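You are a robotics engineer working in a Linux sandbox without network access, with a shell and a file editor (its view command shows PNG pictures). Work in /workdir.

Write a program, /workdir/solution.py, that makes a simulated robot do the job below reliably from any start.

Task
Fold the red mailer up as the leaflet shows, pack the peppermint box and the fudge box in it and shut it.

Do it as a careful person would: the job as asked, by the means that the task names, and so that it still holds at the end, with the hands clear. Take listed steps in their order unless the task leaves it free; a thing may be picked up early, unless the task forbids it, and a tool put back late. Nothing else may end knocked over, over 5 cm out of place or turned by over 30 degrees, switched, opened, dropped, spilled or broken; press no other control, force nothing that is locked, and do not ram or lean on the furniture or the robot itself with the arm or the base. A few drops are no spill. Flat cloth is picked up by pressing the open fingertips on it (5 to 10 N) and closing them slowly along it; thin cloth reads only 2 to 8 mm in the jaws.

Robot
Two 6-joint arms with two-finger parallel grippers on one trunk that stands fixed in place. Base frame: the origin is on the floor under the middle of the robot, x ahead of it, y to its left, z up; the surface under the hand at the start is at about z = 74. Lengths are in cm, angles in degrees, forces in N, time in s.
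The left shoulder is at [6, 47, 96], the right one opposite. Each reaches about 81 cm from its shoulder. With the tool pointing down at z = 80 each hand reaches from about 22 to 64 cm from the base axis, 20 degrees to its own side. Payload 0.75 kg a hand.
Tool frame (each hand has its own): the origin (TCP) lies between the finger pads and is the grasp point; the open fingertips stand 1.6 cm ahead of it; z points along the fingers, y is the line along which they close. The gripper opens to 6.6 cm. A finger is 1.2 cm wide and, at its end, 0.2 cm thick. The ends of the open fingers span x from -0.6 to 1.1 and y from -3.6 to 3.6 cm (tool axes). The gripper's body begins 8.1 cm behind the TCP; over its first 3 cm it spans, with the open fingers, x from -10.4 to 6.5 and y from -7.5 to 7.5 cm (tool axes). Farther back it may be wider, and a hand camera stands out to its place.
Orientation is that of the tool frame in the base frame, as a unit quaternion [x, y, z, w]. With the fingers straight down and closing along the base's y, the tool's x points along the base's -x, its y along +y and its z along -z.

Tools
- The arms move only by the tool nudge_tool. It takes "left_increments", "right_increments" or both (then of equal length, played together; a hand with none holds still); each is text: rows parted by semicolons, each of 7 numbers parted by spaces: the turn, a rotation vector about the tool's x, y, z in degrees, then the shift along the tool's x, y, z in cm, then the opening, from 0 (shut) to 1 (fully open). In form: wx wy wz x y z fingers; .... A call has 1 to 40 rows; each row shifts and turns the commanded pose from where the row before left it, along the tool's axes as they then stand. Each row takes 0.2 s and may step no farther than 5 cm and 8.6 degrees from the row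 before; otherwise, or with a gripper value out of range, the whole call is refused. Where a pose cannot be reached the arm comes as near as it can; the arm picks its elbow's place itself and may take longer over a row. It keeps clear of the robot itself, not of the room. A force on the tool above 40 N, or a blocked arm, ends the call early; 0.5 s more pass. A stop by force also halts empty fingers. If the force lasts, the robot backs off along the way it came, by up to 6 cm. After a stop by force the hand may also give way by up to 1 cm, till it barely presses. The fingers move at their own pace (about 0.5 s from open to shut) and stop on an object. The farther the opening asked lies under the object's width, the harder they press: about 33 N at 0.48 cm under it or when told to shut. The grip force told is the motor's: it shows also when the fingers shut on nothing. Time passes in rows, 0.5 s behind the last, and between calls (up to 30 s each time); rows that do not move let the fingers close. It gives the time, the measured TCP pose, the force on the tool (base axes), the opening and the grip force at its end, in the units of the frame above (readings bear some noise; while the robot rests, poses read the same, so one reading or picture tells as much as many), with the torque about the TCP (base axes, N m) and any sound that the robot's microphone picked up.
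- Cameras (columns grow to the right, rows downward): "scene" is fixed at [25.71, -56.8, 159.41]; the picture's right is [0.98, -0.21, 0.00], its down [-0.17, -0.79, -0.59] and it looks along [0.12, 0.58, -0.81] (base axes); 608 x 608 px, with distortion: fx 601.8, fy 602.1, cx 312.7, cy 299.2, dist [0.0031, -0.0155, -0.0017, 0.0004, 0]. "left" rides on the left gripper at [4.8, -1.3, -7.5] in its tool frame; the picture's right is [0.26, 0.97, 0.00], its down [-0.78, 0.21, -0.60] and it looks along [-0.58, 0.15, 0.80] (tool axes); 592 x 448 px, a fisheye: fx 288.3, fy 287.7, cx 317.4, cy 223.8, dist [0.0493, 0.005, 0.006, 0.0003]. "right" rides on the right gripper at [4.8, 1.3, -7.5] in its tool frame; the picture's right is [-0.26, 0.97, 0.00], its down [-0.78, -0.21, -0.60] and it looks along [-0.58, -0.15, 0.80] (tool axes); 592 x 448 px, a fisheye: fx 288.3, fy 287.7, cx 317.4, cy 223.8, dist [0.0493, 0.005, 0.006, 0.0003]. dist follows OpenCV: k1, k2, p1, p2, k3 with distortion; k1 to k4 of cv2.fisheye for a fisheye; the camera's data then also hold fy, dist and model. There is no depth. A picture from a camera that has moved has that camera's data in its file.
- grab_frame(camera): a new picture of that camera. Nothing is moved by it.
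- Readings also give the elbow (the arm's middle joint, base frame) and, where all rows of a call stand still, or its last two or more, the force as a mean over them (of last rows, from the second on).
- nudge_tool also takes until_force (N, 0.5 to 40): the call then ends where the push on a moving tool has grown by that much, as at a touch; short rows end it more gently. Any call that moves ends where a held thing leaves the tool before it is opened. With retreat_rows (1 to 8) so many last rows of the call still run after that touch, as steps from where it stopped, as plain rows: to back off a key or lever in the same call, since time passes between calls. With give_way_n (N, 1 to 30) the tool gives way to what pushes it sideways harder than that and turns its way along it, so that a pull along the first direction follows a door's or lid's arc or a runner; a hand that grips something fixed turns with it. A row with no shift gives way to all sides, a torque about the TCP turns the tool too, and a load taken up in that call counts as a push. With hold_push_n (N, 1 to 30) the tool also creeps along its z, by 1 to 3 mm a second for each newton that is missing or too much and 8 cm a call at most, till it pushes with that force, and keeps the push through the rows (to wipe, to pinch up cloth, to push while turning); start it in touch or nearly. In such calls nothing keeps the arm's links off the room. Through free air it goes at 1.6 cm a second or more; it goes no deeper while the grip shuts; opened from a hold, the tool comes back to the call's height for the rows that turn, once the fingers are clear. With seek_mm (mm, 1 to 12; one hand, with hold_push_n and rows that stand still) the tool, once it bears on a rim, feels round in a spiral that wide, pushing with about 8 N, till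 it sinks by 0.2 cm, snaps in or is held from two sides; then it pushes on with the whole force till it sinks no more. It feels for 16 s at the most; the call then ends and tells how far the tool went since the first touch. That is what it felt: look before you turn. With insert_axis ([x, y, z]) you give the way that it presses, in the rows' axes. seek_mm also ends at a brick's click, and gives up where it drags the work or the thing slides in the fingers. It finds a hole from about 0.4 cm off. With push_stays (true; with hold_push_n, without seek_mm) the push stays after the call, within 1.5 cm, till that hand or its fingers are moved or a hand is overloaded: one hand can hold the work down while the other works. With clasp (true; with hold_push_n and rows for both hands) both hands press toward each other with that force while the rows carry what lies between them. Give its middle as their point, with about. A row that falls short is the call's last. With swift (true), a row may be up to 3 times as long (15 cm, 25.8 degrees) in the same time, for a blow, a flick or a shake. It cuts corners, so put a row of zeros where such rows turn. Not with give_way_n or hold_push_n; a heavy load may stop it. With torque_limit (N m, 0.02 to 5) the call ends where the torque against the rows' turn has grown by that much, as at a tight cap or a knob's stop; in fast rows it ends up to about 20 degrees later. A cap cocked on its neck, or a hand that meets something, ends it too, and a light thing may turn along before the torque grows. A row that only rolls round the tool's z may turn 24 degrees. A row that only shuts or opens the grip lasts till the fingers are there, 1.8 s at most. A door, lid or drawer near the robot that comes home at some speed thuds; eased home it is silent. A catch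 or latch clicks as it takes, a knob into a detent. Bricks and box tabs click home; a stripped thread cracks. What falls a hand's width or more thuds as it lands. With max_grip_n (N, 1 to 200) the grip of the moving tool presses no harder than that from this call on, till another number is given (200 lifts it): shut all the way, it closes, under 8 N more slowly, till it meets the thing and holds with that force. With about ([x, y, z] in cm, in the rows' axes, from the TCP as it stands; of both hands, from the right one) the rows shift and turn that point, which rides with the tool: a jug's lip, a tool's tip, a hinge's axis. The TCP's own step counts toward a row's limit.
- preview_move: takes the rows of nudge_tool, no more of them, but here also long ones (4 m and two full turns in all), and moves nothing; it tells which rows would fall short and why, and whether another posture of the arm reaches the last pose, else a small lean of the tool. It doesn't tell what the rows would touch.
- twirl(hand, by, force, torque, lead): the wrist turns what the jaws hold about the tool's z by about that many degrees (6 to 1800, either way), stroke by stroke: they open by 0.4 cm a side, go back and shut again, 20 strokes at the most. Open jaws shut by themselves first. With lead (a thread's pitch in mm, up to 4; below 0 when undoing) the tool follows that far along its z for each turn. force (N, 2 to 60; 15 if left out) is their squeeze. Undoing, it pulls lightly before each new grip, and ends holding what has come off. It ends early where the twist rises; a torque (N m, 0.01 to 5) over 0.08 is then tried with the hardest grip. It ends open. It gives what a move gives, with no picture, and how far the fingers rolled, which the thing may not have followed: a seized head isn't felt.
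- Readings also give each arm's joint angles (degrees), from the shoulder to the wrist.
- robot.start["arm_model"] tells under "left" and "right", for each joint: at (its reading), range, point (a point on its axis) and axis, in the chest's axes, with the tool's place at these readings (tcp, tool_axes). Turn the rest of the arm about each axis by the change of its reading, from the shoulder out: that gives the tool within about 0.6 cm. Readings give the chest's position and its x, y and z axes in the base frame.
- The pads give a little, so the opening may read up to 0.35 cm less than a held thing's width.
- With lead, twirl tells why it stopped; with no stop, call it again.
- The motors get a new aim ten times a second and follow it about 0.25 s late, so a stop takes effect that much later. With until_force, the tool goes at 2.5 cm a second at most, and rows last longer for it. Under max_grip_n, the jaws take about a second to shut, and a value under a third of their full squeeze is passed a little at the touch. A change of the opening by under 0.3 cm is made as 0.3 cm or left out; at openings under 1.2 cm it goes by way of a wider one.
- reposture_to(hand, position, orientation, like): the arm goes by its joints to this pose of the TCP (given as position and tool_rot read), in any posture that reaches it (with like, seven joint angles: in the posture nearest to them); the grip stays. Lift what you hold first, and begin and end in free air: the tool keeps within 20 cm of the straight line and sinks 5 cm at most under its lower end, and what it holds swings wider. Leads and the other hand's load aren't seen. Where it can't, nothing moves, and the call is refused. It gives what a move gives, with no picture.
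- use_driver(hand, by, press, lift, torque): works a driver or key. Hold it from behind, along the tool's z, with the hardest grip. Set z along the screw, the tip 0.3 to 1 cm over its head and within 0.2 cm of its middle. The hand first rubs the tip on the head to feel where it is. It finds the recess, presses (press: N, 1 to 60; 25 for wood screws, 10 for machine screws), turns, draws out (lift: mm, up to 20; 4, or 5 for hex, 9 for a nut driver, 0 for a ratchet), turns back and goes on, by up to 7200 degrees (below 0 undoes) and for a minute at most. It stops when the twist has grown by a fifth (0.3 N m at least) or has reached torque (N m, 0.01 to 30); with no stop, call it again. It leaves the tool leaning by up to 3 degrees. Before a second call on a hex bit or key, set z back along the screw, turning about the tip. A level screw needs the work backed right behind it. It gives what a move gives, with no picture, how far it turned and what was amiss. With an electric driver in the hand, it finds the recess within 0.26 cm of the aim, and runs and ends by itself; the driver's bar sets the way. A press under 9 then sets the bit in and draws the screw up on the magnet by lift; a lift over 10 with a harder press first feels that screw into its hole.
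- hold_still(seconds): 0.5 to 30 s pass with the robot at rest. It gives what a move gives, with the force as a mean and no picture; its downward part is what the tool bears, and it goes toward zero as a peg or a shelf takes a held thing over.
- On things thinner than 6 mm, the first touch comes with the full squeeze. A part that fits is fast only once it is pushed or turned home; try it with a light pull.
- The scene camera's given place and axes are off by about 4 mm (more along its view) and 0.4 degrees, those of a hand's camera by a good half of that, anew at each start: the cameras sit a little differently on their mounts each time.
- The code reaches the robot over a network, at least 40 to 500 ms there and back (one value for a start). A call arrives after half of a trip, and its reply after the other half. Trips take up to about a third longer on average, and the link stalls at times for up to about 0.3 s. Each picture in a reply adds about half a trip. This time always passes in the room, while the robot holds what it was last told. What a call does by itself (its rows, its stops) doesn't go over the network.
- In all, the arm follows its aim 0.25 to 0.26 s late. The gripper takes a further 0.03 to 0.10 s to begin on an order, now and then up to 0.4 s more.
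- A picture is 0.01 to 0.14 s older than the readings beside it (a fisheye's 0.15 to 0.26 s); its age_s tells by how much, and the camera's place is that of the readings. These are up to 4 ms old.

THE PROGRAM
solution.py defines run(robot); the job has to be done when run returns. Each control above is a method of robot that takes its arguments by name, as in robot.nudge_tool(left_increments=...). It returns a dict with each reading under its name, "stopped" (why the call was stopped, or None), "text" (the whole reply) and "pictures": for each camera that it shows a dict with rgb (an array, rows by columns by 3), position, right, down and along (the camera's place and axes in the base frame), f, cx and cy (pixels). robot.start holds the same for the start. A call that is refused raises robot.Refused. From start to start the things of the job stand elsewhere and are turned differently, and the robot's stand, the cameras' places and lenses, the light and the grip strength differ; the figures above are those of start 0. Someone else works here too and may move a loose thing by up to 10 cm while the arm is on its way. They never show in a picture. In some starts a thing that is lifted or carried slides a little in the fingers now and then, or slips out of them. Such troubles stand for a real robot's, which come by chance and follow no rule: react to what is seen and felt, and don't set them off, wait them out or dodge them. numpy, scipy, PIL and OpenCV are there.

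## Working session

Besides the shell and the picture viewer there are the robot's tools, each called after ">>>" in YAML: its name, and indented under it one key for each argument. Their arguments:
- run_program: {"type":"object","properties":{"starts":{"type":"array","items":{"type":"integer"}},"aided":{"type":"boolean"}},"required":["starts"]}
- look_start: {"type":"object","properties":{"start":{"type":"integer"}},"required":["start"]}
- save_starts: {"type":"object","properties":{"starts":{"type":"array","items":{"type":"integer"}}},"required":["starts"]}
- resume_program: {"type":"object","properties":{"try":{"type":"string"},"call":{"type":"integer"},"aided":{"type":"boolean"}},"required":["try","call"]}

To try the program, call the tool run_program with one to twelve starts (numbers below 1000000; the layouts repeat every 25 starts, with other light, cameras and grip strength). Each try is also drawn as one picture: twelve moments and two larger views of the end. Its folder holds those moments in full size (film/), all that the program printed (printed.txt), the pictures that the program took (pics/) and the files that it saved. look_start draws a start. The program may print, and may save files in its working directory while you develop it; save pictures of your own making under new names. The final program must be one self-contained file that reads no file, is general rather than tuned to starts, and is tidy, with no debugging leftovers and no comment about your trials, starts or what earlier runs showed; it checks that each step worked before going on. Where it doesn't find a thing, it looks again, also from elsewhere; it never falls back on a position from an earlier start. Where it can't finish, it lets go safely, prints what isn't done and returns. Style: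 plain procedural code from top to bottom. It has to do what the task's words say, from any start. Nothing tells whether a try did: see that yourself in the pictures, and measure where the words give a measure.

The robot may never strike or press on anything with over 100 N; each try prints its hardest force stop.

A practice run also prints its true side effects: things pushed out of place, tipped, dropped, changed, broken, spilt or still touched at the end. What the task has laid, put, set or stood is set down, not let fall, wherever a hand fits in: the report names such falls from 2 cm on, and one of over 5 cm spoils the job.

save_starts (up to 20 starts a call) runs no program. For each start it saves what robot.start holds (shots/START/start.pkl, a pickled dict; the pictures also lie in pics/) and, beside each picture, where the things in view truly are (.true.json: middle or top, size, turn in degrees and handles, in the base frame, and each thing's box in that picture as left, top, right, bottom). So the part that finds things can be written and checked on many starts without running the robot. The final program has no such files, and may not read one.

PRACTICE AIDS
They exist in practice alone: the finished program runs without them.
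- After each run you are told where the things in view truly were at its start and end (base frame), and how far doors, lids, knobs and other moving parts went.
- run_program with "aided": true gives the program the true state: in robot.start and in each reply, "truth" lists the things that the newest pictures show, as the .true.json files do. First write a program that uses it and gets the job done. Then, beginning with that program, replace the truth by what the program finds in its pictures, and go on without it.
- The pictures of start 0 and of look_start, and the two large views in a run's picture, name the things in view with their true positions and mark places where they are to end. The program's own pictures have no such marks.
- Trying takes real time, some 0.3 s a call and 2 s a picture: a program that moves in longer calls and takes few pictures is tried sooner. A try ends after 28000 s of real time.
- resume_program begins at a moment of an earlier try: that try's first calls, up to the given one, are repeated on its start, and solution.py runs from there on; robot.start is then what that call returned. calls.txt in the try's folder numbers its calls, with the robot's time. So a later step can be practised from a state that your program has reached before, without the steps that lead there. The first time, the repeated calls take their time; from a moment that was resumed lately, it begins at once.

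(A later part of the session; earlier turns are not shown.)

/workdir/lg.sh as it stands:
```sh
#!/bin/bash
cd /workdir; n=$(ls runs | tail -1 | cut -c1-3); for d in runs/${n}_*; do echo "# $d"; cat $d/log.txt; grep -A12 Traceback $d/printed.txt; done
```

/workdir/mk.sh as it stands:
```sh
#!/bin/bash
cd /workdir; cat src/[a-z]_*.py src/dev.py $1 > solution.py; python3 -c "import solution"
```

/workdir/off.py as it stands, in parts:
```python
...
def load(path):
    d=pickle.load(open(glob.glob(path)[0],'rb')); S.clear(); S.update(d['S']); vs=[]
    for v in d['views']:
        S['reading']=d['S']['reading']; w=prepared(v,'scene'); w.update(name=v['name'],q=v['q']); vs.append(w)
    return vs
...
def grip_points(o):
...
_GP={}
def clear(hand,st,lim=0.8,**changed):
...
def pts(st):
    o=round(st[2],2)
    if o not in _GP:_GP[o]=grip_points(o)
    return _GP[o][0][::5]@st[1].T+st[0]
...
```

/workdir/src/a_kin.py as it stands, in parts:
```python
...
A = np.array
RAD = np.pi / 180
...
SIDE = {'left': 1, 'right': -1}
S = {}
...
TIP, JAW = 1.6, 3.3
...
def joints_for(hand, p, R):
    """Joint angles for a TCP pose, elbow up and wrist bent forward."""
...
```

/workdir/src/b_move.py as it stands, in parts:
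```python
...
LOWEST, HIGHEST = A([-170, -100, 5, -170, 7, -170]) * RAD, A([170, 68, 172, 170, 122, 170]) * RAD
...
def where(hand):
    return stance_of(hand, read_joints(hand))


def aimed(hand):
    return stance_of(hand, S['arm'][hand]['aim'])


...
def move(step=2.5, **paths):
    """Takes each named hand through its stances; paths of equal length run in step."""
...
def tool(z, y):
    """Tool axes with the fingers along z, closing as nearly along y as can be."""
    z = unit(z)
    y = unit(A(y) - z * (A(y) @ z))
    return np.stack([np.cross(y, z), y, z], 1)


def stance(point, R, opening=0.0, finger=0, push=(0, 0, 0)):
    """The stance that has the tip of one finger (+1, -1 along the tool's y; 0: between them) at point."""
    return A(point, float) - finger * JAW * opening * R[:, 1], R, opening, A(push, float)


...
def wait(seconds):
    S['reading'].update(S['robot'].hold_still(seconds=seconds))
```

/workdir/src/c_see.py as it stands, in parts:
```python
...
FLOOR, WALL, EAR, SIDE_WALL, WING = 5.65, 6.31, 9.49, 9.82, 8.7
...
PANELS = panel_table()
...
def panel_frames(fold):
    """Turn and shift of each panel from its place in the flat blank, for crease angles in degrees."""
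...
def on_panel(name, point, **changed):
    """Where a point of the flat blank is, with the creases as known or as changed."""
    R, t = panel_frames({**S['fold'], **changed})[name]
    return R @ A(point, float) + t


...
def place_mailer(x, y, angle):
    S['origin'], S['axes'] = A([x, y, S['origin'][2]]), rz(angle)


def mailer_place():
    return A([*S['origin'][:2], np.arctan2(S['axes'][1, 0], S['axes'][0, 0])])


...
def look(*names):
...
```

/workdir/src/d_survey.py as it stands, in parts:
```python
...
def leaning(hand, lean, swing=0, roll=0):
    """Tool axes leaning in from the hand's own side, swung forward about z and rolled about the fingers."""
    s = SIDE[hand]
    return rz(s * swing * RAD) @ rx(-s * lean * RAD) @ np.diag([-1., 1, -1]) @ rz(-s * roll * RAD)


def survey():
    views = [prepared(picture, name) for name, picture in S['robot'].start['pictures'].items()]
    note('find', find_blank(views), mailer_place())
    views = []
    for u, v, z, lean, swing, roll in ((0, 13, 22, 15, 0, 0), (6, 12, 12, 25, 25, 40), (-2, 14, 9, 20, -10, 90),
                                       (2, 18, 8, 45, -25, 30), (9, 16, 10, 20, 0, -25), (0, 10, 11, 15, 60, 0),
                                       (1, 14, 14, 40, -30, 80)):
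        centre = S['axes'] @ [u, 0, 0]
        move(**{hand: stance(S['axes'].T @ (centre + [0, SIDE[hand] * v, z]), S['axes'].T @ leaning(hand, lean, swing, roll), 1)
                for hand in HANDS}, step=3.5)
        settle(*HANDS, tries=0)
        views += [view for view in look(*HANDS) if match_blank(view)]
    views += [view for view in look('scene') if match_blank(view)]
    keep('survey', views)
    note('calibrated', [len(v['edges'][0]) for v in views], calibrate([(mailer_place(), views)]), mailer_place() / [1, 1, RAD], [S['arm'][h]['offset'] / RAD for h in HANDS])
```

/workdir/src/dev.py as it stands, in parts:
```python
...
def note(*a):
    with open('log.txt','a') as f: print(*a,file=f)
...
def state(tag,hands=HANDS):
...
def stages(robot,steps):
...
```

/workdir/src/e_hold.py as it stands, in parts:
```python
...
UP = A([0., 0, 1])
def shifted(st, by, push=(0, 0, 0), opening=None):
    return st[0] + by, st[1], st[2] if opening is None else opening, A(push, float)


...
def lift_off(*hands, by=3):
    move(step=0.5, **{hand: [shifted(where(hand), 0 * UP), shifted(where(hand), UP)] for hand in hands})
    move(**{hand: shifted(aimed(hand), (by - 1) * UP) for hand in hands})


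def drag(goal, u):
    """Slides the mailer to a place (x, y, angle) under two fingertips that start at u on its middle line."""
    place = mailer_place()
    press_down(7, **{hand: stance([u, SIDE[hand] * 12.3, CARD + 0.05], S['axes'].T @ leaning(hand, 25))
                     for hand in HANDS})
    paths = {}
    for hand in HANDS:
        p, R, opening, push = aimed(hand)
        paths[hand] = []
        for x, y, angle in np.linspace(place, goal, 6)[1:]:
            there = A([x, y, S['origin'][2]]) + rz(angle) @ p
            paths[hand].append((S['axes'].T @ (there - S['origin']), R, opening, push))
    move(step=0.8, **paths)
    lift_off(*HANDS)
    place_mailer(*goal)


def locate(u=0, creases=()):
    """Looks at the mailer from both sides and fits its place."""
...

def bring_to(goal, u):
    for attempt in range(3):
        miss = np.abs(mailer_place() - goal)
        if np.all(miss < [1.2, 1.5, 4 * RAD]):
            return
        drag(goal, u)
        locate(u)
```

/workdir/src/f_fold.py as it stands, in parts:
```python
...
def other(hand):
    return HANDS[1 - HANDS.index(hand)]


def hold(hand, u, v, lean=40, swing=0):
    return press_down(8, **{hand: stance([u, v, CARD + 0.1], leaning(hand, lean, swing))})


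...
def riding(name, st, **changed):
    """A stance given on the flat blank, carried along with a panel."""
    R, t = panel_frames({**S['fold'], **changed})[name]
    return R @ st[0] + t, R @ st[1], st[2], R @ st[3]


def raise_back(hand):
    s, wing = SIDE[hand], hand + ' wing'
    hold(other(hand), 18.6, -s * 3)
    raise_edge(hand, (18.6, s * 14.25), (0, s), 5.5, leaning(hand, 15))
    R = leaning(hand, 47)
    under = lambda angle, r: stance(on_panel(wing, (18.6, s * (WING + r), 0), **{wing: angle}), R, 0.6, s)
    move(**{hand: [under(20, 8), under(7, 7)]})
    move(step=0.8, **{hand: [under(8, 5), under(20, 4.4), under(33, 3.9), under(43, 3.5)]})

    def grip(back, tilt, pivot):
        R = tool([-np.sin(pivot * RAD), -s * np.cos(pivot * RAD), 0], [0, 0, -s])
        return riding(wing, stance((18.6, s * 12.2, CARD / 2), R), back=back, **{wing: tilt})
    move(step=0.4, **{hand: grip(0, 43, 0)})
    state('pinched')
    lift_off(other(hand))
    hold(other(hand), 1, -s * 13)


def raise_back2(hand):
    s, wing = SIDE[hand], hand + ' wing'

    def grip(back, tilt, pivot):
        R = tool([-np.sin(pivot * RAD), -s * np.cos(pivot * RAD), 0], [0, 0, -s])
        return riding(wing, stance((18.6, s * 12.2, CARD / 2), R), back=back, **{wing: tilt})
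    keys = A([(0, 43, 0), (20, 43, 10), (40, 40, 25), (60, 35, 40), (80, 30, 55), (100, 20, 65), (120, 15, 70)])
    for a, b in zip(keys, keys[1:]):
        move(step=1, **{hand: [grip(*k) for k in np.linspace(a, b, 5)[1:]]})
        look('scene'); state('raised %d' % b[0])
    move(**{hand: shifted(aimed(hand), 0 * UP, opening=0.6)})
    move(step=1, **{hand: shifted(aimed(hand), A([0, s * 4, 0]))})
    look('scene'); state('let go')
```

```bash
cd /workdir && cat > t.py <<'EOF'
from off import *
load('runs/019_start7/v_locate*')
place_mailer(28,-3,0)
for p,l,sw in (((-3,-8),50,0),((-4,-8),50,15),((-3,-7),50,20),((-1,-8),50,20),((-1,-8),50,35)):
  h=stance([*p,.4],leaning('right',l,sw))
  for b in (100,110,120):
    print(p,l,sw,b,clear('right',h,lim=3,back=b).replace('floor','fl'))
EOF
python3 t.py | sed 's/\(fl\|rfe\|ro\|F\|rt\|table\) [-0-9.]*([^)]*); //g'
```

```text
(-3, -8) 50 0 100 rbe 2.0(big d10.0); rw 1.2(big d10.0); ri 0.6(rail d9.7); platform 1.5(cam); q[46, 33, 136, 128, 43, -79]
(-3, -8) 50 0 110 L 2.0(rail d9.7); rbe 2.1(big d10.0); rw 0.3(rail d12.7); ri 0.6(rail d9.7); platform 1.5(cam); q[46, 33, 136, 128, 43, -79]
(-3, -8) 50 0 120 L 1.7(rail d9.7); rbe 2.4(big d10.0); rw -0.1(rail d12.1); ri 0.6(rail d9.7); platform 1.5(cam); q[46, 33, 136, 128, 43, -79]
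(-4, -8) 50 15 100 ri 0.6(rail d9.7); platform -2.3(cam); q[56, 32, 142, 159, 44, -87]
(-4, -8) 50 15 110 rw 2.3(big d10.0); ri 0.6(rail d9.7); platform -2.3(cam); q[56, 32, 142, 159, 44, -87]
(-4, -8) 50 15 120 L 2.3(rail d9.7); rw -0.0(rail d10.9); ri 0.6(rail d9.7); platform -2.3(cam); q[56, 32, 142, 159, 44, -87]
(-3, -7) 50 20 100 rw 2.6(big d10.0); ri 0.6(rail d9.7); platform -2.0(cam); q[58, 33, 140, 167, 42, -88]
(-3, -7) 50 20 110 L 2.5(rail d9.7); rw 1.8(big d10.0); ri 0.6(rail d9.7); platform -2.0(cam); q[58, 33, 140, 167, 42, -88]
(-3, -7) 50 20 120 L 1.3(rail d9.7); T 2.9(rail d10.9); rw -0.1(rail d12.1); ri 0.6(rail d9.7); platform -2.0(cam); q[58, 33, 140, 167, 42, -88]
(-1, -8) 50 20 100 rw 2.4(rail d9.7); ri 0.6(rail d9.7); platform -0.0(cam); q[53, 33, 139, 161, 42, -86]
(-1, -8) 50 20 110 L 2.5(rail d9.7); rw 0.1(rail d10.3); ri 0.6(rail d9.7); platform -0.0(cam); q[53, 33, 139, 161, 42, -86]
(-1, -8) 50 20 120 B 2.6(f+1 d5.0); L 1.5(rail d9.7); rbe 2.4(f+1 d5.5); rw -0.1(rail d12.1); ri 0.6(rail d9.7); platform -0.0(cam); q[53, 33, 139, 161, 42, -86]
(-1, -8) 50 35 100 ri 0.7(rail d9.7); platform -1.9(cam); q[63, 33, 140, -171, 42, -92] BAD
(-1, -8) 50 35 110 L 3.0(rail d9.7); rw 1.0(rail d9.7); ri 0.7(rail d9.7); platform -1.9(cam); q[63, 33, 140, -171, 42, -92] BAD
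(-1, -8) 50 35 120 L 1.5(rail d9.7); T 2.8(rail d10.9); rw -0.1(rail d12.1); ri 0.7(rail d9.7); platform -1.9(cam); q[63, 33, 140, -171, 42, -92] BAD
```

```bash
cd /workdir && cat >> off.py <<'EOF'
def margin(hand,st,skip=1.5,body=2.3,fold=None,stride=3):
    """least clearance of all but the tip; also joint check"""
    o=round(st[2],2)
    if o not in _GP:_GP[o]=grip_points(o)
    L,N=_GP[o];L=L[::stride];L=L[L[:,2]<-skip];P=L@st[1].T+st[0]
    best=min((P[:,2]-np.where(L[:,2]<-8.9,body,0)).min(),3)
    B=P@S['axes'].T+S['origin'];best=min(best,np.maximum(B[:,0]-17,B[:,2]-83).min()-1)
    fr=panel_frames({**S['fold'],**(fold or {})})
    for name in PANELS:
        R,t=fr[name];Q=(P-t)@R;dz=np.abs(Q[:,2]-.15)-.15;i=np.flatnonzero(dz<best)
        if not len(i):continue
        poly=A(PANELS[name][3]);a=poly;b=np.roll(poly,-1,0);e=b-a;q=Q[i,:2][:,None]-a
        tt=np.clip((q*e).sum(-1)/(e*e).sum(-1),0,1);de=np.linalg.norm(q-tt[...,None]*e,axis=-1).min(1)
        cr=e[:,0]*q[...,1]-e[:,1]*q[...,0];ins=(cr>=0).all(1)|(cr<=0).all(1)
        best=min(best,np.where(ins,dz[i],np.hypot(de,np.maximum(dz[i],0))).min())
    return best
def joints(hand,st):
    try:
        R=S['axes']@st[1];q=joints_for(hand,S['origin']+S['axes']@st[0]-TIP*R[:,2],R)
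    except Trouble: return None
    if np.any(q<LOWEST+.1)or np.any(q>HIGHEST-.05) or q[4]<15*RAD: return None
    return np.round(q/RAD).astype(int)
EOF
cat > t.py <<'EOF'
from off import *
load('runs/019_start7/v_locate*')
place_mailer(35,0,0)
for b in (42,50,58,75,90,120,160):
  res=[]
  F={'back':b,'left wing':18,'lid':4}
  p=on_panel('lid',(13.8,7.3,0),**F)
  for lean in range(30,91,10):
    for swing in range(-60,11,15):
      for roll in range(-120,121,30):
        st=stance(p,leaning('left',lean,swing,roll)); q=joints('left',st)
        if q is None: continue
        res.append((round(margin('left',st,skip=2.5,fold=F,stride=7),1),lean,swing,roll,q.tolist()))
  res.sort(reverse=True); print(b,*res[:4],sep='\n   ')
EOF
time python3 t.py
```

```text
42
   (np.float64(0.0), 30, 0, 120, [35, 42, 80, 35, 45, 133])
   (np.float64(-0.1), 70, 0, -60, [26, 50, 92, 98, 59, -110])
   (np.float64(-0.1), 70, 0, -90, [26, 50, 92, 98, 59, -140])
   (np.float64(-0.1), 70, -15, -60, [24, 57, 77, 81, 70, -100])
50
   (np.float64(-0.1), 70, 0, 30, [26, 48, 95, 98, 59, -20])
   (np.float64(-0.1), 70, 0, 0, [26, 48, 95, 98, 59, -50])
   (np.float64(-0.1), 70, 0, -30, [26, 48, 95, 98, 59, -80])
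   (np.float64(-0.1), 70, 0, -60, [26, 48, 95, 98, 59, -110])
58
   (np.float64(-0.1), 80, 0, -90, [25, 51, 97, 107, 68, -149])
   (np.float64(-0.1), 80, -15, -90, [23, 57, 81, 89, 77, -137])
   (np.float64(-0.1), 70, 0, 30, [27, 46, 98, 99, 58, -21])
   (np.float64(-0.1), 70, 0, 0, [27, 46, 98, 99, 58, -51])
75
   (np.float64(0.4), 80, -30, -60, [24, 61, 69, 79, 88, -101])
   (np.float64(0.4), 80, -30, -90, [24, 61, 69, 79, 88, -131])
   (np.float64(0.4), 80, -30, -120, [24, 61, 69, 79, 88, -161])
   (np.float64(0.4), 60, -45, 120, [28, 61, 53, 56, 92, 91])
90
   (np.float64(1.2), 70, -45, 30, [27, 62, 58, 64, 94, -4])
   (np.float64(1.2), 70, -45, -60, [27, 62, 58, 64, 94, -94])
   (np.float64(1.2), 70, -45, -90, [27, 62, 58, 64, 94, -124])
   (np.float64(1.2), 70, -45, -120, [27, 62, 58, 64, 94, -154])
120
   (np.float64(2.1), 60, -60, 30, [33, 60, 57, 51, 97, -7])
   (np.float64(2.1), 60, -60, 0, [33, 60, 57, 51, 97, -37])
   (np.float64(2.1), 60, -60, -30, [33, 60, 57, 51, 97, -67])
   (np.float64(2.1), 60, -60, -120, [33, 60, 57, 51, 97, -157])
160
   (np.float64(2.3), 30, -60, 60, [43, 45, 80, 31, 67, 28])
   (np.float64(2.3), 30, -60, 0, [43, 45, 80, 31, 67, -32])
   (np.float64(2.2), 30, -45, 0, [43, 41, 89, 36, 57, -24])
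   (np.float64(2.2), 30, -45, -90, [43, 41, 89, 36, 57, -114])
real	0m5.852s
user	0m5.504s
sys	0m0.155s
```

```bash
cd /workdir && cat > t.py <<'EOF'
from off import *
load('runs/019_start7/v_locate*')
for x,y in ((29,0),(29,6)):
 place_mailer(x,y,0)
 for b in (42,48,55,62):
  for r in (8.2,10):
   res=[]
   F={'back':b,'left wing':20,'lid':3}
   p=on_panel('lid',(5.65+r,7.5,0),**F)
   for lean in range(70,101,5):
    for swing in range(-60,-9,10):
      for roll in range(-135,136,45):
        st=stance(p,leaning('left',lean,swing,roll)); q=joints('left',st)
        if q is None: continue
        res.append((round(float(margin('left',st,skip=2.0,body=0.7,fold=F,stride=7)),2),lean,swing,roll,q.tolist()))
   res.sort(reverse=True); print(x,y,b,r,*res[:2])
EOF
time python3 t.py
```

```text
29 0 42 8.2 (-0.13, 75, -40, 0, [26, 65, 62, 70, 92, -39]) (-0.13, 75, -40, -45, [26, 65, 62, 70, 92, -84])
29 0 42 10 (-0.07, 85, -30, -90, [24, 64, 70, 82, 91, -134]) (-0.12, 80, -30, -45, [24, 62, 71, 79, 87, -88])
29 0 48 8.2 (0.01, 85, -30, -90, [25, 63, 75, 83, 90, -138]) (-0.07, 75, -40, -45, [26, 63, 65, 70, 91, -85])
29 0 48 10 (0.16, 90, -30, -90, [24, 65, 71, 86, 94, -136]) (0.01, 85, -30, -90, [24, 62, 73, 83, 90, -135])
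29 0 55 8.2 (0.25, 80, -40, -90, [26, 64, 67, 74, 94, -132]) (0.2, 80, -40, -45, [26, 64, 67, 74, 94, -87])
29 0 55 10 (0.25, 80, -40, -90, [26, 63, 64, 73, 95, -129]) (0.24, 90, -30, -45, [25, 63, 75, 86, 94, -93])
29 0 62 8.2 (0.53, 85, -40, -90, [26, 64, 68, 77, 96, -134]) (0.42, 80, -40, -45, [27, 62, 70, 74, 93, -88])
29 0 62 10 (0.6, 85, -40, -45, [26, 63, 67, 77, 97, -86]) (0.53, 85, -40, -90, [26, 63, 67, 77, 97, -131])
29 6 42 8.2 (-0.09, 80, -40, -90, [20, 64, 70, 69, 98, -136]) (-0.13, 75, -40, 0, [20, 61, 72, 66, 94, -46])
29 6 42 10 (-0.06, 80, -40, 0, [19, 64, 66, 69, 99, -43]) (-0.07, 85, -30, -90, [18, 61, 77, 77, 94, -139])
29 6 48 8.2 (0.11, 80, -40, -90, [20, 62, 72, 69, 97, -137]) (0.03, 85, -40, -90, [20, 65, 70, 72, 101, -138])
29 6 48 10 (0.29, 85, -40, -90, [19, 64, 67, 72, 102, -135]) (0.18, 85, -40, -45, [19, 64, 67, 72, 102, -90])
29 6 55 8.2 (0.41, 85, -40, -90, [20, 63, 73, 72, 100, -139]) (0.28, 75, -50, -90, [22, 62, 65, 61, 102, -134])
29 6 55 10 (0.56, 90, -40, -90, [19, 65, 70, 75, 105, -136]) (0.47, 80, -50, -90, [21, 65, 60, 65, 107, -131])
29 6 62 8.2 (0.65, 80, -50, -90, [22, 63, 66, 64, 104, -135]) (0.54, 80, -50, -45, [22, 63, 66, 64, 104, -90])
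29 6 62 10 (0.81, 85, -50, -90, [22, 65, 62, 68, 109, -133]) (0.73, 90, -40, -45, [20, 62, 74, 75, 104, -93])
real	0m9.695s
user	0m7.910s
sys	0m0.194s
```

```bash
cd /workdir && cat > t.py <<'EOF'
from off import *
load('runs/019_start7/v_locate*')
def grip(hand,b,e,psi):
    s=SIDE[hand]; w=hand+' wing'
    return riding(w,stance((18.6,s*12.2,.15),tool([-np.sin(psi*RAD),-s*np.cos(psi*RAD),0],[0,0,-s])),back=b,**{w:e})
for x,y in ((42,0),):
 place_mailer(x,y,0)
 for b in (48,70,90,110,130,145,155):
  print(b)
  for e in (20,5):
   s='  e%d '%e
   for psi in (0,20,40,55,70):
    g=grip('left',b,e,psi)
    P=pts(g);B=P@S['axes'].T+S['origin']
    try:
        R=S['axes']@g[1];q=np.round(joints_for('left',S['origin']+S['axes']@g[0]-TIP*R[:,2],R)/RAD).astype(int)
        s+='|%d: z%.0f p%.0f q%d,%d,%d,%d '%(psi,P[:,2].min(),np.maximum(B[:,0]-17,B[:,2]-83).min(),q[1],q[3],q[4],q[5])
    except Trouble: s+='|%d: far'%psi
   print(s)
EOF
python3 t.py; python3 -c "
import pickle;d=pickle.load(open('shots/0/start.pkl','rb'));print(d['arm_model']['left']['range'])"
```

```text
48
  e20 |0: z6 p28 q48,107,58,-99 |20: z9 p31 q49,74,60,-69 |40: z10 p34 q59,50,79,-44 |55: far|70: far
  e5 |0: z3 p31 q59,101,74,-93 |20: z6 p33 q62,76,77,-72 |40: far|55: far|70: far
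70
  e20 |0: z7 p23 q42,122,63,-133 |20: z11 p24 q36,92,49,-106 |40: z12 p26 q36,56,52,-71 |55: z13 p27 q41,35,65,-51 |70: z13 p28 q51,23,85,-39 
  e5 |0: z6 p26 q51,106,75,-123 |20: z9 p27 q45,82,66,-103 |40: z12 p29 q45,56,68,-80 |55: z12 p30 q49,39,77,-65 |70: z12 p30 q60,26,95,-53 
90
  e20 |0: z7 p18 q41,132,74,-163 |20: z10 p18 q30,118,48,-148 |40: z13 p19 q24,80,31,-107 |55: z13 p19 q24,38,34,-65 |70: z13 p20 q29,14,50,-41 
  e5 |0: z7 p22 q46,110,78,-150 |20: z10 p22 q36,95,59,-135 |40: z13 p22 q30,67,46,-107 |55: z13 p22 q29,40,47,-80 |70: z13 p22 q32,18,57,-59 
110
  e20 |0: z4 p14 q46,136,87,170 |20: z7 p13 q31,141,61,174 |40: z11 p12 q20,143,29,-179 |55: z12 p13 q17,110,6,-143 |70: z12 p13 q18,-15,20,-14 
  e5 |0: z5 p17 q45,114,82,-178 |20: z8 p16 q31,113,58,-172 |40: z12 p15 q22,102,32,-154 |55: z12 p14 q18,60,18,-108 |70: z12 p14 q20,1,26,-47 
130
  e20 |0: z0 p9 q55,135,99,145 |20: z3 p8 q42,153,82,145 |40: z6 p6 q29,175,57,142 |55: z8 p6 q22,-159,37,126 |70: z9 p7 q21,-111,27,84 
  e5 |0: z2 p13 q48,117,86,154 |20: z5 p10 q35,131,66,152 |40: z8 p9 q24,152,42,146 |55: z10 p8 q19,-176,23,125 |70: z10 p8 q18,-103,19,59 
145
  e20 |0: z-4 p7 q62,132,105,128 |20: z-2 p4 q53,156,97,128 |40: z1 p2 q43,-176,81,129 |55: z3 p1 q36,-153,64,122 |70: z4 p2 q31,-125,51,103 
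  e5 |0: z-1 p9 q53,117,90,134 |20: z1 p6 q43,140,78,129 |40: z3 p4 q33,170,63,122 |55: z5 p4 q28,-161,50,110 |70: z6 p4 q27,-126,43,86 
155
  e20 |0: z-6 p6 q68,128,108,117 |20: z-5 p3 q61,155,105,118 |40: z-3 p1 q53,-173,94,122 |55: z-2 p-1 q47,-150,80,120 |70: z0 p-1 q42,-126,67,109 
  e5 |0: z-4 p8 q57,117,91,121 |20: z-2 p4 q50,143,86,115 |40: z-0 p2 q43,177,78,113 |55: z1 p0 q39,-157,68,107 |70: z2 p0 q37,-129,59,92 
[[-175.0, 175.0], [-104.0, 70.0], [0.0, 0.0], [2.0, 178.0], [-175.0, 175.0], [-105.0, 126.0], [-175.0, 175.0]]
```

```bash
cd /workdir
cat > t.py <<'EOF'
from off import *
load('runs/019_start7/v_locate*')
def fork(b,psi,gam,rho,flip,r=5.3,v=7.8,s=1):
    psi,gam,rho=A([psi,gam,rho])*RAD
    z=-A([np.sin(psi)*np.cos(gam),s*np.cos(psi)*np.cos(gam),-np.sin(gam)])
    y0=A([np.sin(psi)*np.sin(gam),s*np.cos(psi)*np.sin(gam),np.cos(gam)]);t=A([np.cos(psi),-s*np.sin(psi),0])
    y=np.cos(rho)*y0+np.sin(rho)*t
    return riding('back',stance((5.65+r,s*v,0),tool(z,-flip*y),1,flip),back=b)
if __name__=='__main__':
 place_mailer(42,0,0)
 for flip in (1,-1):
  for b in (42,55,75,95,115,135,150,168):
   res=[];F={'back':b,'left wing':22,'lid':3}
   for psi in (0,15,30,45):
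    for gam in (10,25,40,55,70,85,100):
      for rho in (-30,-15,0,15,30):
        st=fork(b,psi,gam,rho,flip); q=joints('left',st)
        if q is None: continue
        res.append((round(float(margin('left',st,skip=2.0,body=0.7,fold=F,stride=5)),1),psi,gam,rho,q.tolist()))
   res.sort(reverse=True); print(flip,b,*res[:3])
EOF
time python3 t.py
```

```text
1 42
1 55
1 75 (0.5, 30, 10, -15, [23, 54, 77, 73, 71, -120]) (0.4, 30, 10, 0, [24, 54, 76, 72, 71, -104]) (0.4, 15, 10, 0, [22, 58, 80, 88, 76, -119])
1 95 (1.2, 45, 40, -30, [26, 65, 46, 48, 93, -121]) (1.0, 30, 25, -15, [24, 54, 75, 66, 73, -133]) (1.0, 15, 25, 0, [22, 60, 74, 77, 81, -131])
1 115 (1.6, 15, 40, 0, [24, 58, 70, 63, 81, -140]) (1.5, 45, 55, -30, [29, 62, 49, 39, 92, -129]) (1.5, 30, 55, -15, [27, 64, 49, 46, 94, -129])
1 135 (1.9, 15, 70, 15, [31, 62, 50, 36, 93, -117]) (1.8, 15, 70, 30, [32, 61, 50, 37, 93, -102]) (1.7, 45, 70, -15, [34, 57, 55, 28, 87, -117])
1 150 (2.3, 45, 85, 0, [39, 58, 51, 19, 90, -99]) (2.3, 30, 85, 0, [37, 59, 50, 20, 91, -115]) (2.2, 45, 85, 15, [39, 58, 50, 19, 90, -83])
1 168 (2.3, 45, 85, 0, [44, 46, 75, 9, 63, -96]) (2.3, 30, 85, 0, [42, 47, 74, 11, 64, -113]) (2.2, 45, 100, 0, [44, 59, 50, 8, 90, -93])
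-1 42
-1 55
-1 75 (0.4, 30, 10, 0, [24, 54, 76, 72, 71, 76]) (0.1, 30, 10, 15, [24, 54, 75, 72, 71, 93]) (0.0, 45, 10, 30, [27, 54, 63, 55, 73, 127])
-1 95 (1.2, 45, 40, -30, [26, 65, 46, 48, 93, 59]) (0.9, 30, 25, 0, [24, 53, 75, 66, 73, 63]) (0.4, 30, 10, 0, [26, 46, 93, 80, 56, 50])
-1 115 (1.6, 45, 55, -30, [29, 62, 49, 39, 92, 51]) (1.5, 30, 55, -15, [27, 64, 49, 46, 94, 51]) (1.4, 30, 40, -15, [26, 53, 74, 55, 73, 39])
-1 135 (1.9, 15, 70, 15, [31, 62, 50, 36, 93, 63]) (1.8, 15, 70, 30, [32, 61, 50, 37, 93, 78]) (1.7, 45, 70, -15, [34, 57, 55, 28, 87, 63])
-1 150 (2.3, 45, 85, 15, [39, 58, 50, 19, 90, 97]) (2.3, 45, 85, 0, [39, 58, 51, 19, 90, 81]) (2.3, 45, 85, -15, [38, 59, 50, 19, 90, 66])
-1 168 (2.3, 45, 85, 15, [45, 46, 74, 9, 63, 100]) (2.3, 45, 85, 0, [44, 46, 75, 9, 63, 84]) (2.3, 45, 85, -15, [43, 47, 74, 9, 63, 69])
real	0m6.778s
user	0m5.255s
sys	0m0.204s
```

```bash
cd /workdir && cat > t2.py <<'EOF'
from t import *
for x,y in ((35,0),(29,-3)):
 place_mailer(x,y,0)
 for flip in (1,):
  for b in (42,50,60,75,95):
   res=[];F={'back':b,'left wing':22,'lid':3}
   for psi in (15,25,35,45):
    for gam in (0,8,16,25,40):
      for rho in (-30,-15,0,15,30):
        st=fork(b,psi,gam,rho,flip); q=joints('left',st)
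        if q is None: continue
        res.append((round(float(margin('left',st,skip=2.0,body=0.7,fold=F,stride=5)),1),psi,gam,rho,q.tolist()))
   res.sort(reverse=True); print(x,b,*res[:3])
place_mailer(35,0,0)
for b,psi,gam,rho in ((42,30,5,0),(50,30,8,0),(75,30,16,0),(95,25,25,0),(115,20,40,0),(135,15,55,5),(150,15,68,10),(168,15,75,10)):
    st=fork(b,psi,gam,rho,1); print(b,clear('left',st,1.5,back=b,**{'left wing':22}),np.round(pts(st)[:,2].min(),1))
EOF
time python3 t2.py
```

```text
35 42 (0.4, 35, 8, 0, [24, 61, 68, 72, 86, -75]) (0.3, 35, 8, -15, [24, 61, 70, 72, 86, -91]) (0.1, 45, 0, 30, [27, 60, 60, 61, 84, -33])
35 50 (0.7, 35, 16, 0, [24, 62, 66, 72, 90, -80]) (0.6, 35, 16, -15, [24, 62, 68, 72, 90, -97]) (0.5, 35, 16, 15, [24, 63, 64, 72, 90, -64])
35 60 (0.9, 35, 25, -15, [24, 64, 65, 69, 94, -103]) (0.8, 45, 25, -15, [26, 65, 57, 62, 97, -93]) (0.7, 45, 25, -30, [25, 65, 57, 61, 96, -109])
35 75 (1.1, 25, 25, 0, [25, 56, 81, 74, 84, -112]) (1.0, 25, 25, -15, [24, 56, 81, 74, 84, -128]) (0.9, 35, 25, -15, [26, 54, 78, 66, 82, -117])
35 95 (1.5, 25, 40, -15, [26, 56, 77, 64, 86, -137]) (1.2, 45, 40, -30, [29, 52, 75, 50, 82, -131]) (1.2, 35, 40, -30, [27, 54, 76, 57, 83, -142])
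29 42 (0.4, 45, 16, 15, [31, 64, 62, 70, 93, -52]) (0.4, 35, 8, 0, [30, 55, 82, 77, 80, -81]) (0.3, 45, 16, -30, [30, 63, 68, 69, 92, -103])
29 50 (0.8, 45, 25, -15, [30, 65, 64, 68, 96, -90]) (0.7, 35, 16, 0, [30, 56, 80, 76, 83, -87]) (0.6, 35, 16, -15, [30, 56, 82, 76, 83, -104])
29 60 (0.9, 35, 25, -15, [30, 57, 79, 73, 87, -109]) (0.8, 45, 25, -15, [31, 57, 73, 65, 88, -98]) (0.7, 45, 25, -30, [31, 58, 73, 65, 88, -114])
29 75 (1.2, 45, 40, -30, [32, 60, 68, 60, 94, -120]) (1.1, 25, 25, 0, [31, 51, 93, 80, 78, -118]) (1.0, 25, 25, -15, [31, 52, 93, 81, 78, -134])
29 95 (1.5, 25, 40, -15, [33, 51, 89, 69, 79, -142]) (1.2, 45, 40, -30, [36, 46, 86, 55, 74, -132]) (1.2, 35, 40, -30, [34, 49, 88, 62, 75, -145])
42 B -0.0(f+1 d0.2); L 0.1(f+1 d1.0); lbe 0.1(f+1 d1.8); lw 0.1(f+1 d1.8); table 1.2(rail d9.7); q[24, 58, 76, 77, 81, -80] 1.5
50 B -0.0(f+1 d0.0); L 0.1(f+1 d0.8); lbe 0.2(f+1 d1.5); lw 0.2(f+1 d1.5); q[24, 56, 79, 77, 80, -88] 2.4
75 B -0.0(f+1 d0.0); L 0.2(f+1 d0.8); lbe 0.4(f+1 d1.5); lw 0.4(f+1 d1.5); q[26, 49, 90, 75, 72, -111] 3.9
95 B 0.0(f+1 d0.0); L 0.3(f+1 d0.8); lbe 0.6(f+1 d1.2); lw 0.6(f+1 d1.2); q[27, 47, 95, 75, 70, -132] 3.6
115 B -0.0(f+1 d0.0); L 0.4(f+1 d0.5); lbe 0.9(f+1 d1.2); lw 0.8(f+1 d1.0); q[28, 47, 92, 66, 70, -144] 3.4
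135 B -0.0(f+1 d0.0); L 0.5(f+1 d0.2); lbe 1.2(f+1 d1.0); lw 1.1(f+1 d0.8); q[32, 44, 91, 52, 66, -146] 2.4
150 B -0.0(f+1 d0.0); L 0.5(f+1 d0.2); lbe 1.3(f+1 d0.8); lw 0.9(f-1 d1.0); q[38, 41, 91, 37, 59, -134] 1.9
168 floor 1.0(f+1 d0.0); B -0.0(f+1 d0.0); L 0.5(f+1 d0.2); lbe 1.4(f+1 d0.8); lw 1.0(f-1 d0.2); lo -0.1(f-1 d0.0); table 0.2(f-1 d0.0); q[45, 36, 99, 24, 43, -126] 0.2
real	0m5.026s
user	0m4.517s
sys	0m0.147s
```

```bash
cd /workdir && python3 - <<'EOF'
s=open('/workdir/src/f_fold.py').read()
i=s.index("    lift_off(other(hand))\n    hold(other(hand), 1, -s * 13)")
s=s[:i]+'''    lift_off(other(hand))
    hold(other(hand), -2, -s * 7, 48)
    keys = A([(0, 43, 0), (20, 43, 10), (40, 40, 25), (60, 35, 40), (80, 30, 50), (100, 25, 55)])
    for a, b in zip(keys, keys[1:]):
        move(step=1, **{hand: [grip(*k) for k in np.linspace(a, b, 5)[1:]]})
        look('scene'); state('raised %d' % b[0])
    wait(3)
    move(step=1, **{hand: [grip(*k) for k in np.linspace(keys[-1], keys[3], 9)[1:]]})
    move(**{hand: shifted(aimed(hand), 0 * UP, opening=0.8)})
    move(step=1, **{hand: shifted(aimed(hand), -5 * aimed(hand)[1][:, 2])})
    lift_off(other(hand))
    S['fold'].update({'back': 48, wing: 18})
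    look('scene'); state('let go')


def fork(hand, wall, angle, slant, tilt, roll, inset=7.8, radius=5.2):
    """The open gripper astride a wall's side edge, the tip of one finger on the wall's outer face."""
    s, way = SIDE[hand], PANELS[wall][2][0]
    slant, tilt, roll = A([slant, tilt, roll]) * RAD
    out, across = A([way * np.sin(slant), s * np.cos(slant), 0]), A([way * np.cos(slant), -s * np.sin(slant), 0])
    z = np.sin(tilt) * UP - np.cos(tilt) * out
    y = np.cos(roll) * (np.sin(tilt) * out + np.cos(tilt) * UP) + np.sin(roll) * across
    return riding(wall, stance((way * (FLOOR + radius), s * inset, 0), tool(z, -s * y), 1, s), **{wall: angle})


def crease_back(hand):
    s, start = SIDE[hand], S['fold']['back']
    hold(other(hand), -1, -s * 19, 30)
    keys = A([(30, 35, 5, 0), (50, 35, 12, 0), (75, 30, 22, -5), (95, 25, 35, -8), (115, 20, 48, 0), (135, 12, 65, 8),
              (150, 5, 80, 13), (168, 0, 92, 15)])

    def at(angle):
        return fork(hand, 'back', angle, *[np.interp(angle, keys[:, 0], column) for column in keys.T[1:]])
    first = shifted(at(start), 1.0 * (at(start)[0] - stance_tip(at(start), s)) / JAW * -1)
    move(**{hand: [shifted(first, -9 * first[1][:, 2] + 5 * UP), shifted(first, -8 * first[1][:, 2])]})
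    move(step=1.2, **{hand: first})
    state('forked')
    for a, b in ((start, 90), (90, 125), (125, 150), (150, 166)):
        move(step=1, **{hand: [at(angle) for angle in np.linspace(a, b, 7)]})
        look('scene'); state('pushed %d' % b)
    wait(3)
    move(step=1, **{hand: [at(angle) for angle in np.linspace(166, 75, 16)]})
    move(step=1.2, **{hand: shifted(aimed(hand), -9 * aimed(hand)[1][:, 2])})
    lift_off(other(hand))
    S['fold']['back'] = 88
    look('scene'); state('let go')


def stance_tip(st, finger):
    return st[0] + finger * JAW * st[2] * st[1][:, 1]


'''
open('/workdir/src/f_fold.py','w').write(s)
s=open('/workdir/src/e_hold.py').read()
s=s.replace("def drag(goal, u):","def drag(goal, u, v):").replace("SIDE[hand] * 12.3","SIDE[hand] * v")
s=s.replace("def bring_to(goal, u):","def bring_to(goal, u, v, creases=()):").replace("drag(goal, u)\n        locate(u)","drag(goal, u, v)\n        locate(u, creases)")
open('/workdir/src/e_hold.py','w').write(s)
EOF
cat > exp.py <<'EOF'
def first_drag():
    x,y,a=mailer_place()
    bring_to(A([min(x-1.5,30),np.clip(y,-3,3),0]),8.5,12.3)
def back1(): raise_back('left')
def drag2():
    cr=['back','lid','left wing']
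    locate(-2,cr)
    bring_to(A([37,0,0]),-1,14,cr)
def back2(): crease_back('left')
def run(robot): stages(robot,[survey,first_drag,back1,drag2,back2])
EOF
./mk.sh exp.py
```

```text
(no output)
```

>>> resume_program:
  try: "019_start7"
  call: 43
  aided: true

```text
start 7: the program crashed; ended at 113 s after 32 calls; force stops 0; side effects: post box is still touched; post box left dust is still touched; picture: runs/020_start7/film.png
truly, at the start (base frame, cm): red mailer middle [35.3, -4.2, 74.1], turned -81.0 degrees; peppermint box middle [45.3, 26.8, 74.8], turned -57.0 degrees; red mailer inside top [35.7, -4.2, 74.3], turned -81.0 degrees; fudge box middle [53.4, -30.3, 74.9], turned 10.0 degrees; red mailer right wall top middle [38.0, -20.5, 74.1], turned to 0.0 degrees (shut 90.0, open 0.0); red mailer right inner wall middle [38.6, -23.9, 74.1], turned to 0.0 degrees (shut 90.0, open 0.0); red mailer right outer wall middle [37.4, -17.1, 74.1], turned to -0.0 degrees (shut 90.0, open 0.0); red mailer right front ear middle [28.7, -17.5, 74.1], turned to -0.0 degrees (shut 90.0, open 0.0); red mailer right back ear middle [45.8, -14.7, 74.1], turned to 0.0 degrees (shut 90.0, open 0.0); red mailer left front ear middle [24.8, 6.2, 74.1], turned to -0.0 degrees (shut 90.0, open 0.0); red mailer left wall top middle [32.6, 12.0, 74.1], turned to 0.0 degrees (shut 90.0, open 0.0); red mailer left outer wall middle [33.2, 8.6, 74.1], turned to -0.0 degrees (shut 90.0, open 0.0); red mailer left inner wall middle [32.0, 15.4, 74.1], turned to 0.0 degrees (shut 90.0, open 0.0); red mailer front wall middle [26.6, -5.7, 74.1], turned to 0.0 degrees (shut 90.0, open 0.0); red mailer left back ear middle [41.9, 9.0, 74.1], turned to 0.0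 degrees (shut 90.0, open 0.0); red mailer back wall middle [44.0, -2.8, 74.1], turned to -0.0 degrees (shut 90.0, open 0.0)
truly, at the end (base frame, cm): red mailer middle [30.5, -3.1, 74.6], turned -83.0 degrees; peppermint box middle [45.3, 26.8, 74.8], turned -57.0 degrees; red mailer inside top [30.9, -3.1, 74.7], turned -83.0 degrees; fudge box middle [53.4, -30.3, 74.9], turned 10.0 degrees; red mailer left lid wing middle [37.0, 8.0, 86.6], turned to 26.2 degrees (shut 90.0, open 0.0); red mailer right outer wall middle [32.0, -16.0, 74.2], turned to 2.4 degrees (shut 90.0, open 0.0); red mailer right front ear middle [23.3, -16.0, 74.2], turned to 2.3 degrees (shut 90.0, open 0.0); red mailer right wall top middle [32.4, -19.5, 74.2], turned to 0.1 degrees (shut 90.0, open 0.0); red mailer right back ear middle [38.5, -14.4, 76.9], turned to -1.8 degrees (shut 90.0, open 0.0); red mailer front wall middle [21.8, -4.2, 74.6], turned to 0.1 degrees (shut 90.0, open 0.0); red mailer left back ear middle [35.6, 9.4, 77.9], turned to 0.0 degrees (shut 90.0, open 0.0); red mailer back wall middle [37.1, -2.5, 77.6], turned to 72.5 degrees (shut 90.0, open 0.0); red mailer right inner wall middle [32.8, -22.9, 74.2], turned to -0.0 degrees (shut 90.0, open 0.0); red mailer lid middle [39.2, -2.6, 85.9], turned to 4.9 degrees (shut 90.0, open 0.0); red mailer tuck flap middle [41.1, -2.7, 94.0], turned to 0.1 degrees (shut 90.0, open 0.0); red mailer left outer wall middle [29.0, 9.8, 75.1], turned to 0.0 degrees (shut 90.0, open 0.0)
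truly, parts that move: red mailer right wall top turns from 90 (shut) to 0 (open) degrees: 0 at the start, 0 to 0.1 on the way, 0.1 at the end; red mailer right inner wall turns from 90 (shut) to 0 (open) degrees: 0 at the start, 0 to 0 on the way, -0 at the end; red mailer right outer wall turns from 90 (shut) to 0 (open) degrees: -0 at the start, -0 to 2.6 on the way, 2.4 at the end; red mailer right front ear turns from 90 (shut) to 0 (open) degrees: -0 at the start, -0 to 2.5 on the way, 2.3 at the end; red mailer right back ear turns from 90 (shut) to 0 (open) degrees: 0 at the start, -1.8 to 0.4 on the way, -1.8 at the end; red mailer left front ear turns from 90 (shut) to 0 (open) degrees: -0 at the start, -0 to -0 on the way, -0 at the end; red mailer left wall top turns from 90 (shut) to 0 (open) degrees: 0 at the start, 0 to 0 on the way, -0 at the end; red mailer left outer wall turns from 90 (shut) to 0 (open) degrees: -0 at the start, -0 to -0 on the way, 0 at the end
Traceback (most recent call last):
  File "solution.py", line 763, in run
    def run(robot): stages(robot,[survey,first_drag,back1,drag2,back2])
                    ~~~~~~^^^^^^^^^^^^^^^^^^^^^^^^^^^^^^^^^^^^^^^^^^^^^
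  File "solution.py", line 732, in stages
    s()
    ~^^
  File "solution.py", line 757, in back1
    def back1(): raise_back('left')
                 ~~~~~~~~~~^^^^^^^^
  File "solution.py", line 648, in raise_back
    move(step=1, **{hand: [grip(*k) for k in np.linspace(a, b, 5)[1:]]})
    ~~~~^^^^^^^^^^^^^^^^^^^^^^^^^^^^^^^^^^^^^^^^^^^^^^^^^^^^^^^^^^^^^^^^
  File "solution.py", line 177, in move
    q = motor_angles(hand, a[0] + t * (b[0] - a[0]), a[1] @ turned(t * turn_of(a[1].T @ b[1])))
  File "solution.py", line 133, in motor_angles
    raise Trouble('the %s arm cannot take a posture: %s' % (hand, np.round(q / RAD)))
<run_path>.Trouble: the left arm cannot take a posture: [ 55.  11. 123. -12.   6.   3.]
```

```bash
cd /workdir && ./lg.sh
```

```text
# runs/020_start7
table 0.17 beyond -0.12 z 0.24
press M(0.3,-0.2,0.2,y0,t0) |l 18.8,12.2,0.8 e0.2,-0.1,0.1 f18 
arc M(0.3,-0.4,0.2,y0,t0) lw=43 |l 18.7,10.8,4.3 e0.1,0.6,-0.6 f29 
released M(0.3,-0.4,0.2,y0,t0) lw=17 
pinched M(0.3,-0.4,0.2,y0,t0) lw=42 |l 18.5,11.1,2.3 e-0.1,-0.1,-0.2 f7 w0.18 |r 19.3,-3.2,0.6 e0.2,-0.2,-0.0 f15 
raised 20 M(0.2,-0.2,0.4,y1,t1) B=14 L=3 lw=42 rfe=1 ro=2 |l 17.0,11.5,6.1 e-0.0,0.3,-0.7 f21 w0.18 |r -1.8,-6.6,0.5 e0.1,0.1,-0.1 f16 
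raised 40 M(0.0,-0.1,0.6,y2,t2) B=32 L=5 lw=37 rfe=2 ro=3 |l 14.2,11.7,9.7 e0.1,0.3,-0.5 f20 w0.18 |r -1.8,-6.5,0.6 e0.0,0.3,-0.0 f15 
raised 60 M(-0.1,0.0,0.6,y3,t3) B=52 L=5 lw=32 rfe=2 ro=3 |l 10.6,11.9,12.1 e0.2,0.3,-0.3 f16 w0.18 |r -1.8,-6.4,0.6 e0.0,0.3,0.0 f13 
raised 80 M(-0.2,0.1,0.6,y4,t2) B=72 L=5 lw=26 rbe=-2 rfe=2 ro=2 |l 6.3,12.0,13.2 e0.2,0.3,0.0 f18 w0.18 |r -1.9,-6.4,0.6 e-0.0,0.4,0.0 f14 
Traceback (most recent call last):
  File "solution.py", line 763, in run
    def run(robot): stages(robot,[survey,first_drag,back1,drag2,back2])
                    ~~~~~~^^^^^^^^^^^^^^^^^^^^^^^^^^^^^^^^^^^^^^^^^^^^^
  File "solution.py", line 732, in stages
    s()
    ~^^
  File "solution.py", line 757, in back1
    def back1(): raise_back('left')
```

```bash
cd /workdir && cat > t2.py <<'EOF'
from t import *
def grip(hand,b,e,psi):
    s=SIDE[hand]; w=hand+' wing'
    return riding(w,stance((18.6,s*12.2,.15),tool([-np.sin(psi*RAD),-s*np.cos(psi*RAD),0],[0,0,-s])),back=b,**{w:e})
for keys in ([(0,43,0),(30,40,12),(60,28,25),(85,14,30),(108,6,32)],[(0,43,0),(30,40,18),(60,30,42),(85,18,62),(108,8,75)]):
  keys=A(keys,float)
  for x,y in ((24.5,3),(24.5,-4),(31,3),(31,-4)):
    place_mailer(x,y,0);Q=[];m=99
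    for b in range(0,109,3):
        g=grip('left',b,*[np.interp(b,keys[:,0],c) for c in keys.T[1:]])
        R=S['axes']@g[1];Q.append(joints_for('left',S['origin']+S['axes']@g[0]-TIP*R[:,2],R)/RAD)
    Q=A(Q);print(x,y,Q.min(0).round(),Q.max(0).round(),np.abs(np.diff(Q,axis=0)).max().round())
EOF
python3 t2.py
```

```text
24.5 3 [  25.    7.  106.   78.   37. -176.] [ 43.  39. 153. 142.  45. 179.] 354.0
24.5 -4 [  33.   13.   97.   77.   31. -176.] [ 55.  43. 142. 153.  39. 178.] 354.0
31 3 [  21.   13.   89.   67.   40. -178.] [ 33.  46. 143. 126.  48. -28.] 6.0
31 -4 [  29.   18.   80.   65.   35. -178.] [ 45.  50. 133. 136.  45. -18.] 6.0
24.5 3 [ 25.   1. 106. -24.  26. -63.] [ 65.  39. 130.  78.  43.  -1.] 9.0
24.5 -4 [ 33.  11.  97. -24.  30. -53.] [ 69.  43. 116.  78.  39.   3.] 7.0
31 3 [ 21.   7.  89. -15.  27. -61.] [ 54.  46. 123.  68.  48. -18.] 9.0
31 -4 [ 29.  16.  80. -17.  32. -50.] [ 60.  50. 110.  66.  45. -11.] 7.0
```

```bash
cd /workdir && python3 - <<'EOF'
s=open('/workdir/src/f_fold.py').read()
s=s.replace("keys = A([(0, 43, 0), (20, 43, 10), (40, 40, 25), (60, 35, 40), (80, 30, 50), (100, 25, 55)])","keys = A([(0, 43, 0), (30, 40, 18), (60, 30, 42), (85, 18, 62), (105, 9, 74)])")
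s=s.replace("np.linspace(a, b, 5)[1:]]})\n        look('scene'); state('raised","np.linspace(a, b, 7)[1:]]})\n        look('scene'); state('raised")
s=s.replace("[grip(*k) for k in np.linspace(keys[-1], keys[3], 9)[1:]]","[grip(*k) for k in (*np.linspace(keys[4], keys[3], 5), *np.linspace(keys[3], keys[2], 6))]")
open('/workdir/src/f_fold.py','w').write(s)
s=open('/workdir/src/dev.py').read()
s=s.replace("        s()\n","        try: s()\n        except Trouble as e: note('TROUBLE',e); return\n")
open('/workdir/src/dev.py','w').write(s)
EOF
sed -i 's/; grep -A12 Traceback $d\/printed.txt//' lg.sh; cat lg.sh; ./mk.sh exp.py
```

```text
#!/bin/bash
cd /workdir; n=$(ls runs | tail -1 | cut -c1-3); for d in runs/${n}_*; do echo "# $d"; cat $d/log.txt; done
```

>>> resume_program:
  try: "019_start7"
  call: 43
  aided: true

```text
start 7: the program ran to its end; ended at 202 s after 83 calls; force stops 0; side effects: none; picture: runs/021_start7/film.png
truly, at the start (base frame, cm): red mailer middle [35.3, -4.2, 74.1], turned -81.0 degrees; peppermint box middle [45.3, 26.8, 74.8], turned -57.0 degrees; red mailer inside top [35.7, -4.2, 74.3], turned -81.0 degrees; fudge box middle [53.4, -30.3, 74.9], turned 10.0 degrees; red mailer right wall top middle [38.0, -20.5, 74.1], turned to 0.0 degrees (shut 90.0, open 0.0); red mailer right inner wall middle [38.6, -23.9, 74.1], turned to 0.0 degrees (shut 90.0, open 0.0); red mailer right outer wall middle [37.4, -17.1, 74.1], turned to -0.0 degrees (shut 90.0, open 0.0); red mailer right front ear middle [28.7, -17.5, 74.1], turned to -0.0 degrees (shut 90.0, open 0.0); red mailer right back ear middle [45.8, -14.7, 74.1], turned to 0.0 degrees (shut 90.0, open 0.0); red mailer left front ear middle [24.8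, 6.2, 74.1], turned to -0.0 degrees (shut 90.0, open 0.0); red mailer left wall top middle [32.6, 12.0, 74.1], turned to 0.0 degrees (shut 90.0, open 0.0); red mailer left outer wall middle [33.2, 8.6, 74.1], turned to -0.0 degrees (shut 90.0, open 0.0); red mailer left inner wall middle [32.0, 15.4, 74.1], turned to 0.0 degrees (shut 90.0, open 0.0); red mailer front wall middle [26.6, -5.7, 74.1], turned to 0.0 degrees (shut 90.0, open 0.0); red mailer left back ear middle [41.9, 9.0, 74.1], turned to 0.0 degrees (shut 90.0, open 0.0); red mailer back wall middle [44.0, -2.8, 74.1], turned to -0.0 degrees (shut 90.0, open 0.0)
truly, at the end (base frame, cm): red mailer middle [36.8, -0.2, 74.2], turned -89.0 degrees; peppermint box middle [45.3, 26.8, 74.8], turned -57.0 degrees; red mailer inside top [37.2, -0.2, 74.3], turned -89.0 degrees; fudge box middle [53.4, -30.3, 74.9], turned 10.0 degrees; red mailer right inner wall middle [37.1, -20.1, 74.2], turned to 0.2 degrees (shut 90.0, open 0.0); red mailer right wall top middle [37.1, -16.7, 74.2], turned to -0.1 degrees (shut 90.0, open 0.0); red mailer right outer wall middle [37.0, -13.2, 74.2], turned to 0.0 degrees (shut 90.0, open 0.0); red mailer left back ear middle [45.2, 12.0, 74.2], turned to 0.0 degrees (shut 90.0, open 0.0); red mailer right front ear middle [28.3, -12.3, 74.2], turned to 0.0 degrees (shut 90.0, open 0.0); red mailer right back ear middle [45.6, -12.0, 74.2], turned to 0.0 degrees (shut 90.0, open 0.0); red mailer left wall top middle [36.4, 16.3, 74.2], turned to 0.2 degrees (shut 90.0, open 0.0); red mailer left inner wall middle [36.4, 19.7, 74.2], turned to -0.0 degrees (shut 90.0, open 0.0); red mailer left lid wing middle [54.0, 11.2, 74.2], turned to 0.0 degrees (shut 90.0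, open 0.0); red mailer left outer wall middle [36.5, 12.8, 74.2], turned to 0.0 degrees (shut 90.0, open 0.0); red mailer back wall middle [45.6, 0.0, 74.2], turned to 0.0 degrees (shut 90.0, open 0.0); red mailer right lid wing middle [54.4, -10.9, 74.2], turned to 0.1 degrees (shut 90.0, open 0.0)
truly, parts that move: red mailer right wall top turns from 90 (shut) to 0 (open) degrees: 0 at the start, -0.1 to 0.5 on the way, -0.1 at the end; red mailer right inner wall turns from 90 (shut) to 0 (open) degrees: 0 at the start, 0 to 0.2 on the way, 0.2 at the end; red mailer right outer wall turns from 90 (shut) to 0 (open) degrees: -0 at the start, -0 to -0 on the way, 0 at the end; red mailer right front ear turns from 90 (shut) to 0 (open) degrees: -0 at the start, -0 to -0 on the way, 0 at the end; red mailer right back ear turns from 90 (shut) to 0 (open) degrees: 0 at the start, 0 to 0 on the way, 0 at the end; red mailer left front ear turns from 90 (shut) to 0 (open) degrees: -0 at the start, -0 to -0 on the way, 0 at the end; red mailer left wall top turns from 90 (shut) to 0 (open) degrees: 0 at the start, 0 to 0.3 on the way, 0.2 at the end; red mailer left outer wall turns from 90 (shut) to 0 (open) degrees: -0 at the start, -0 to -0 on the way, 0 at the end
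```

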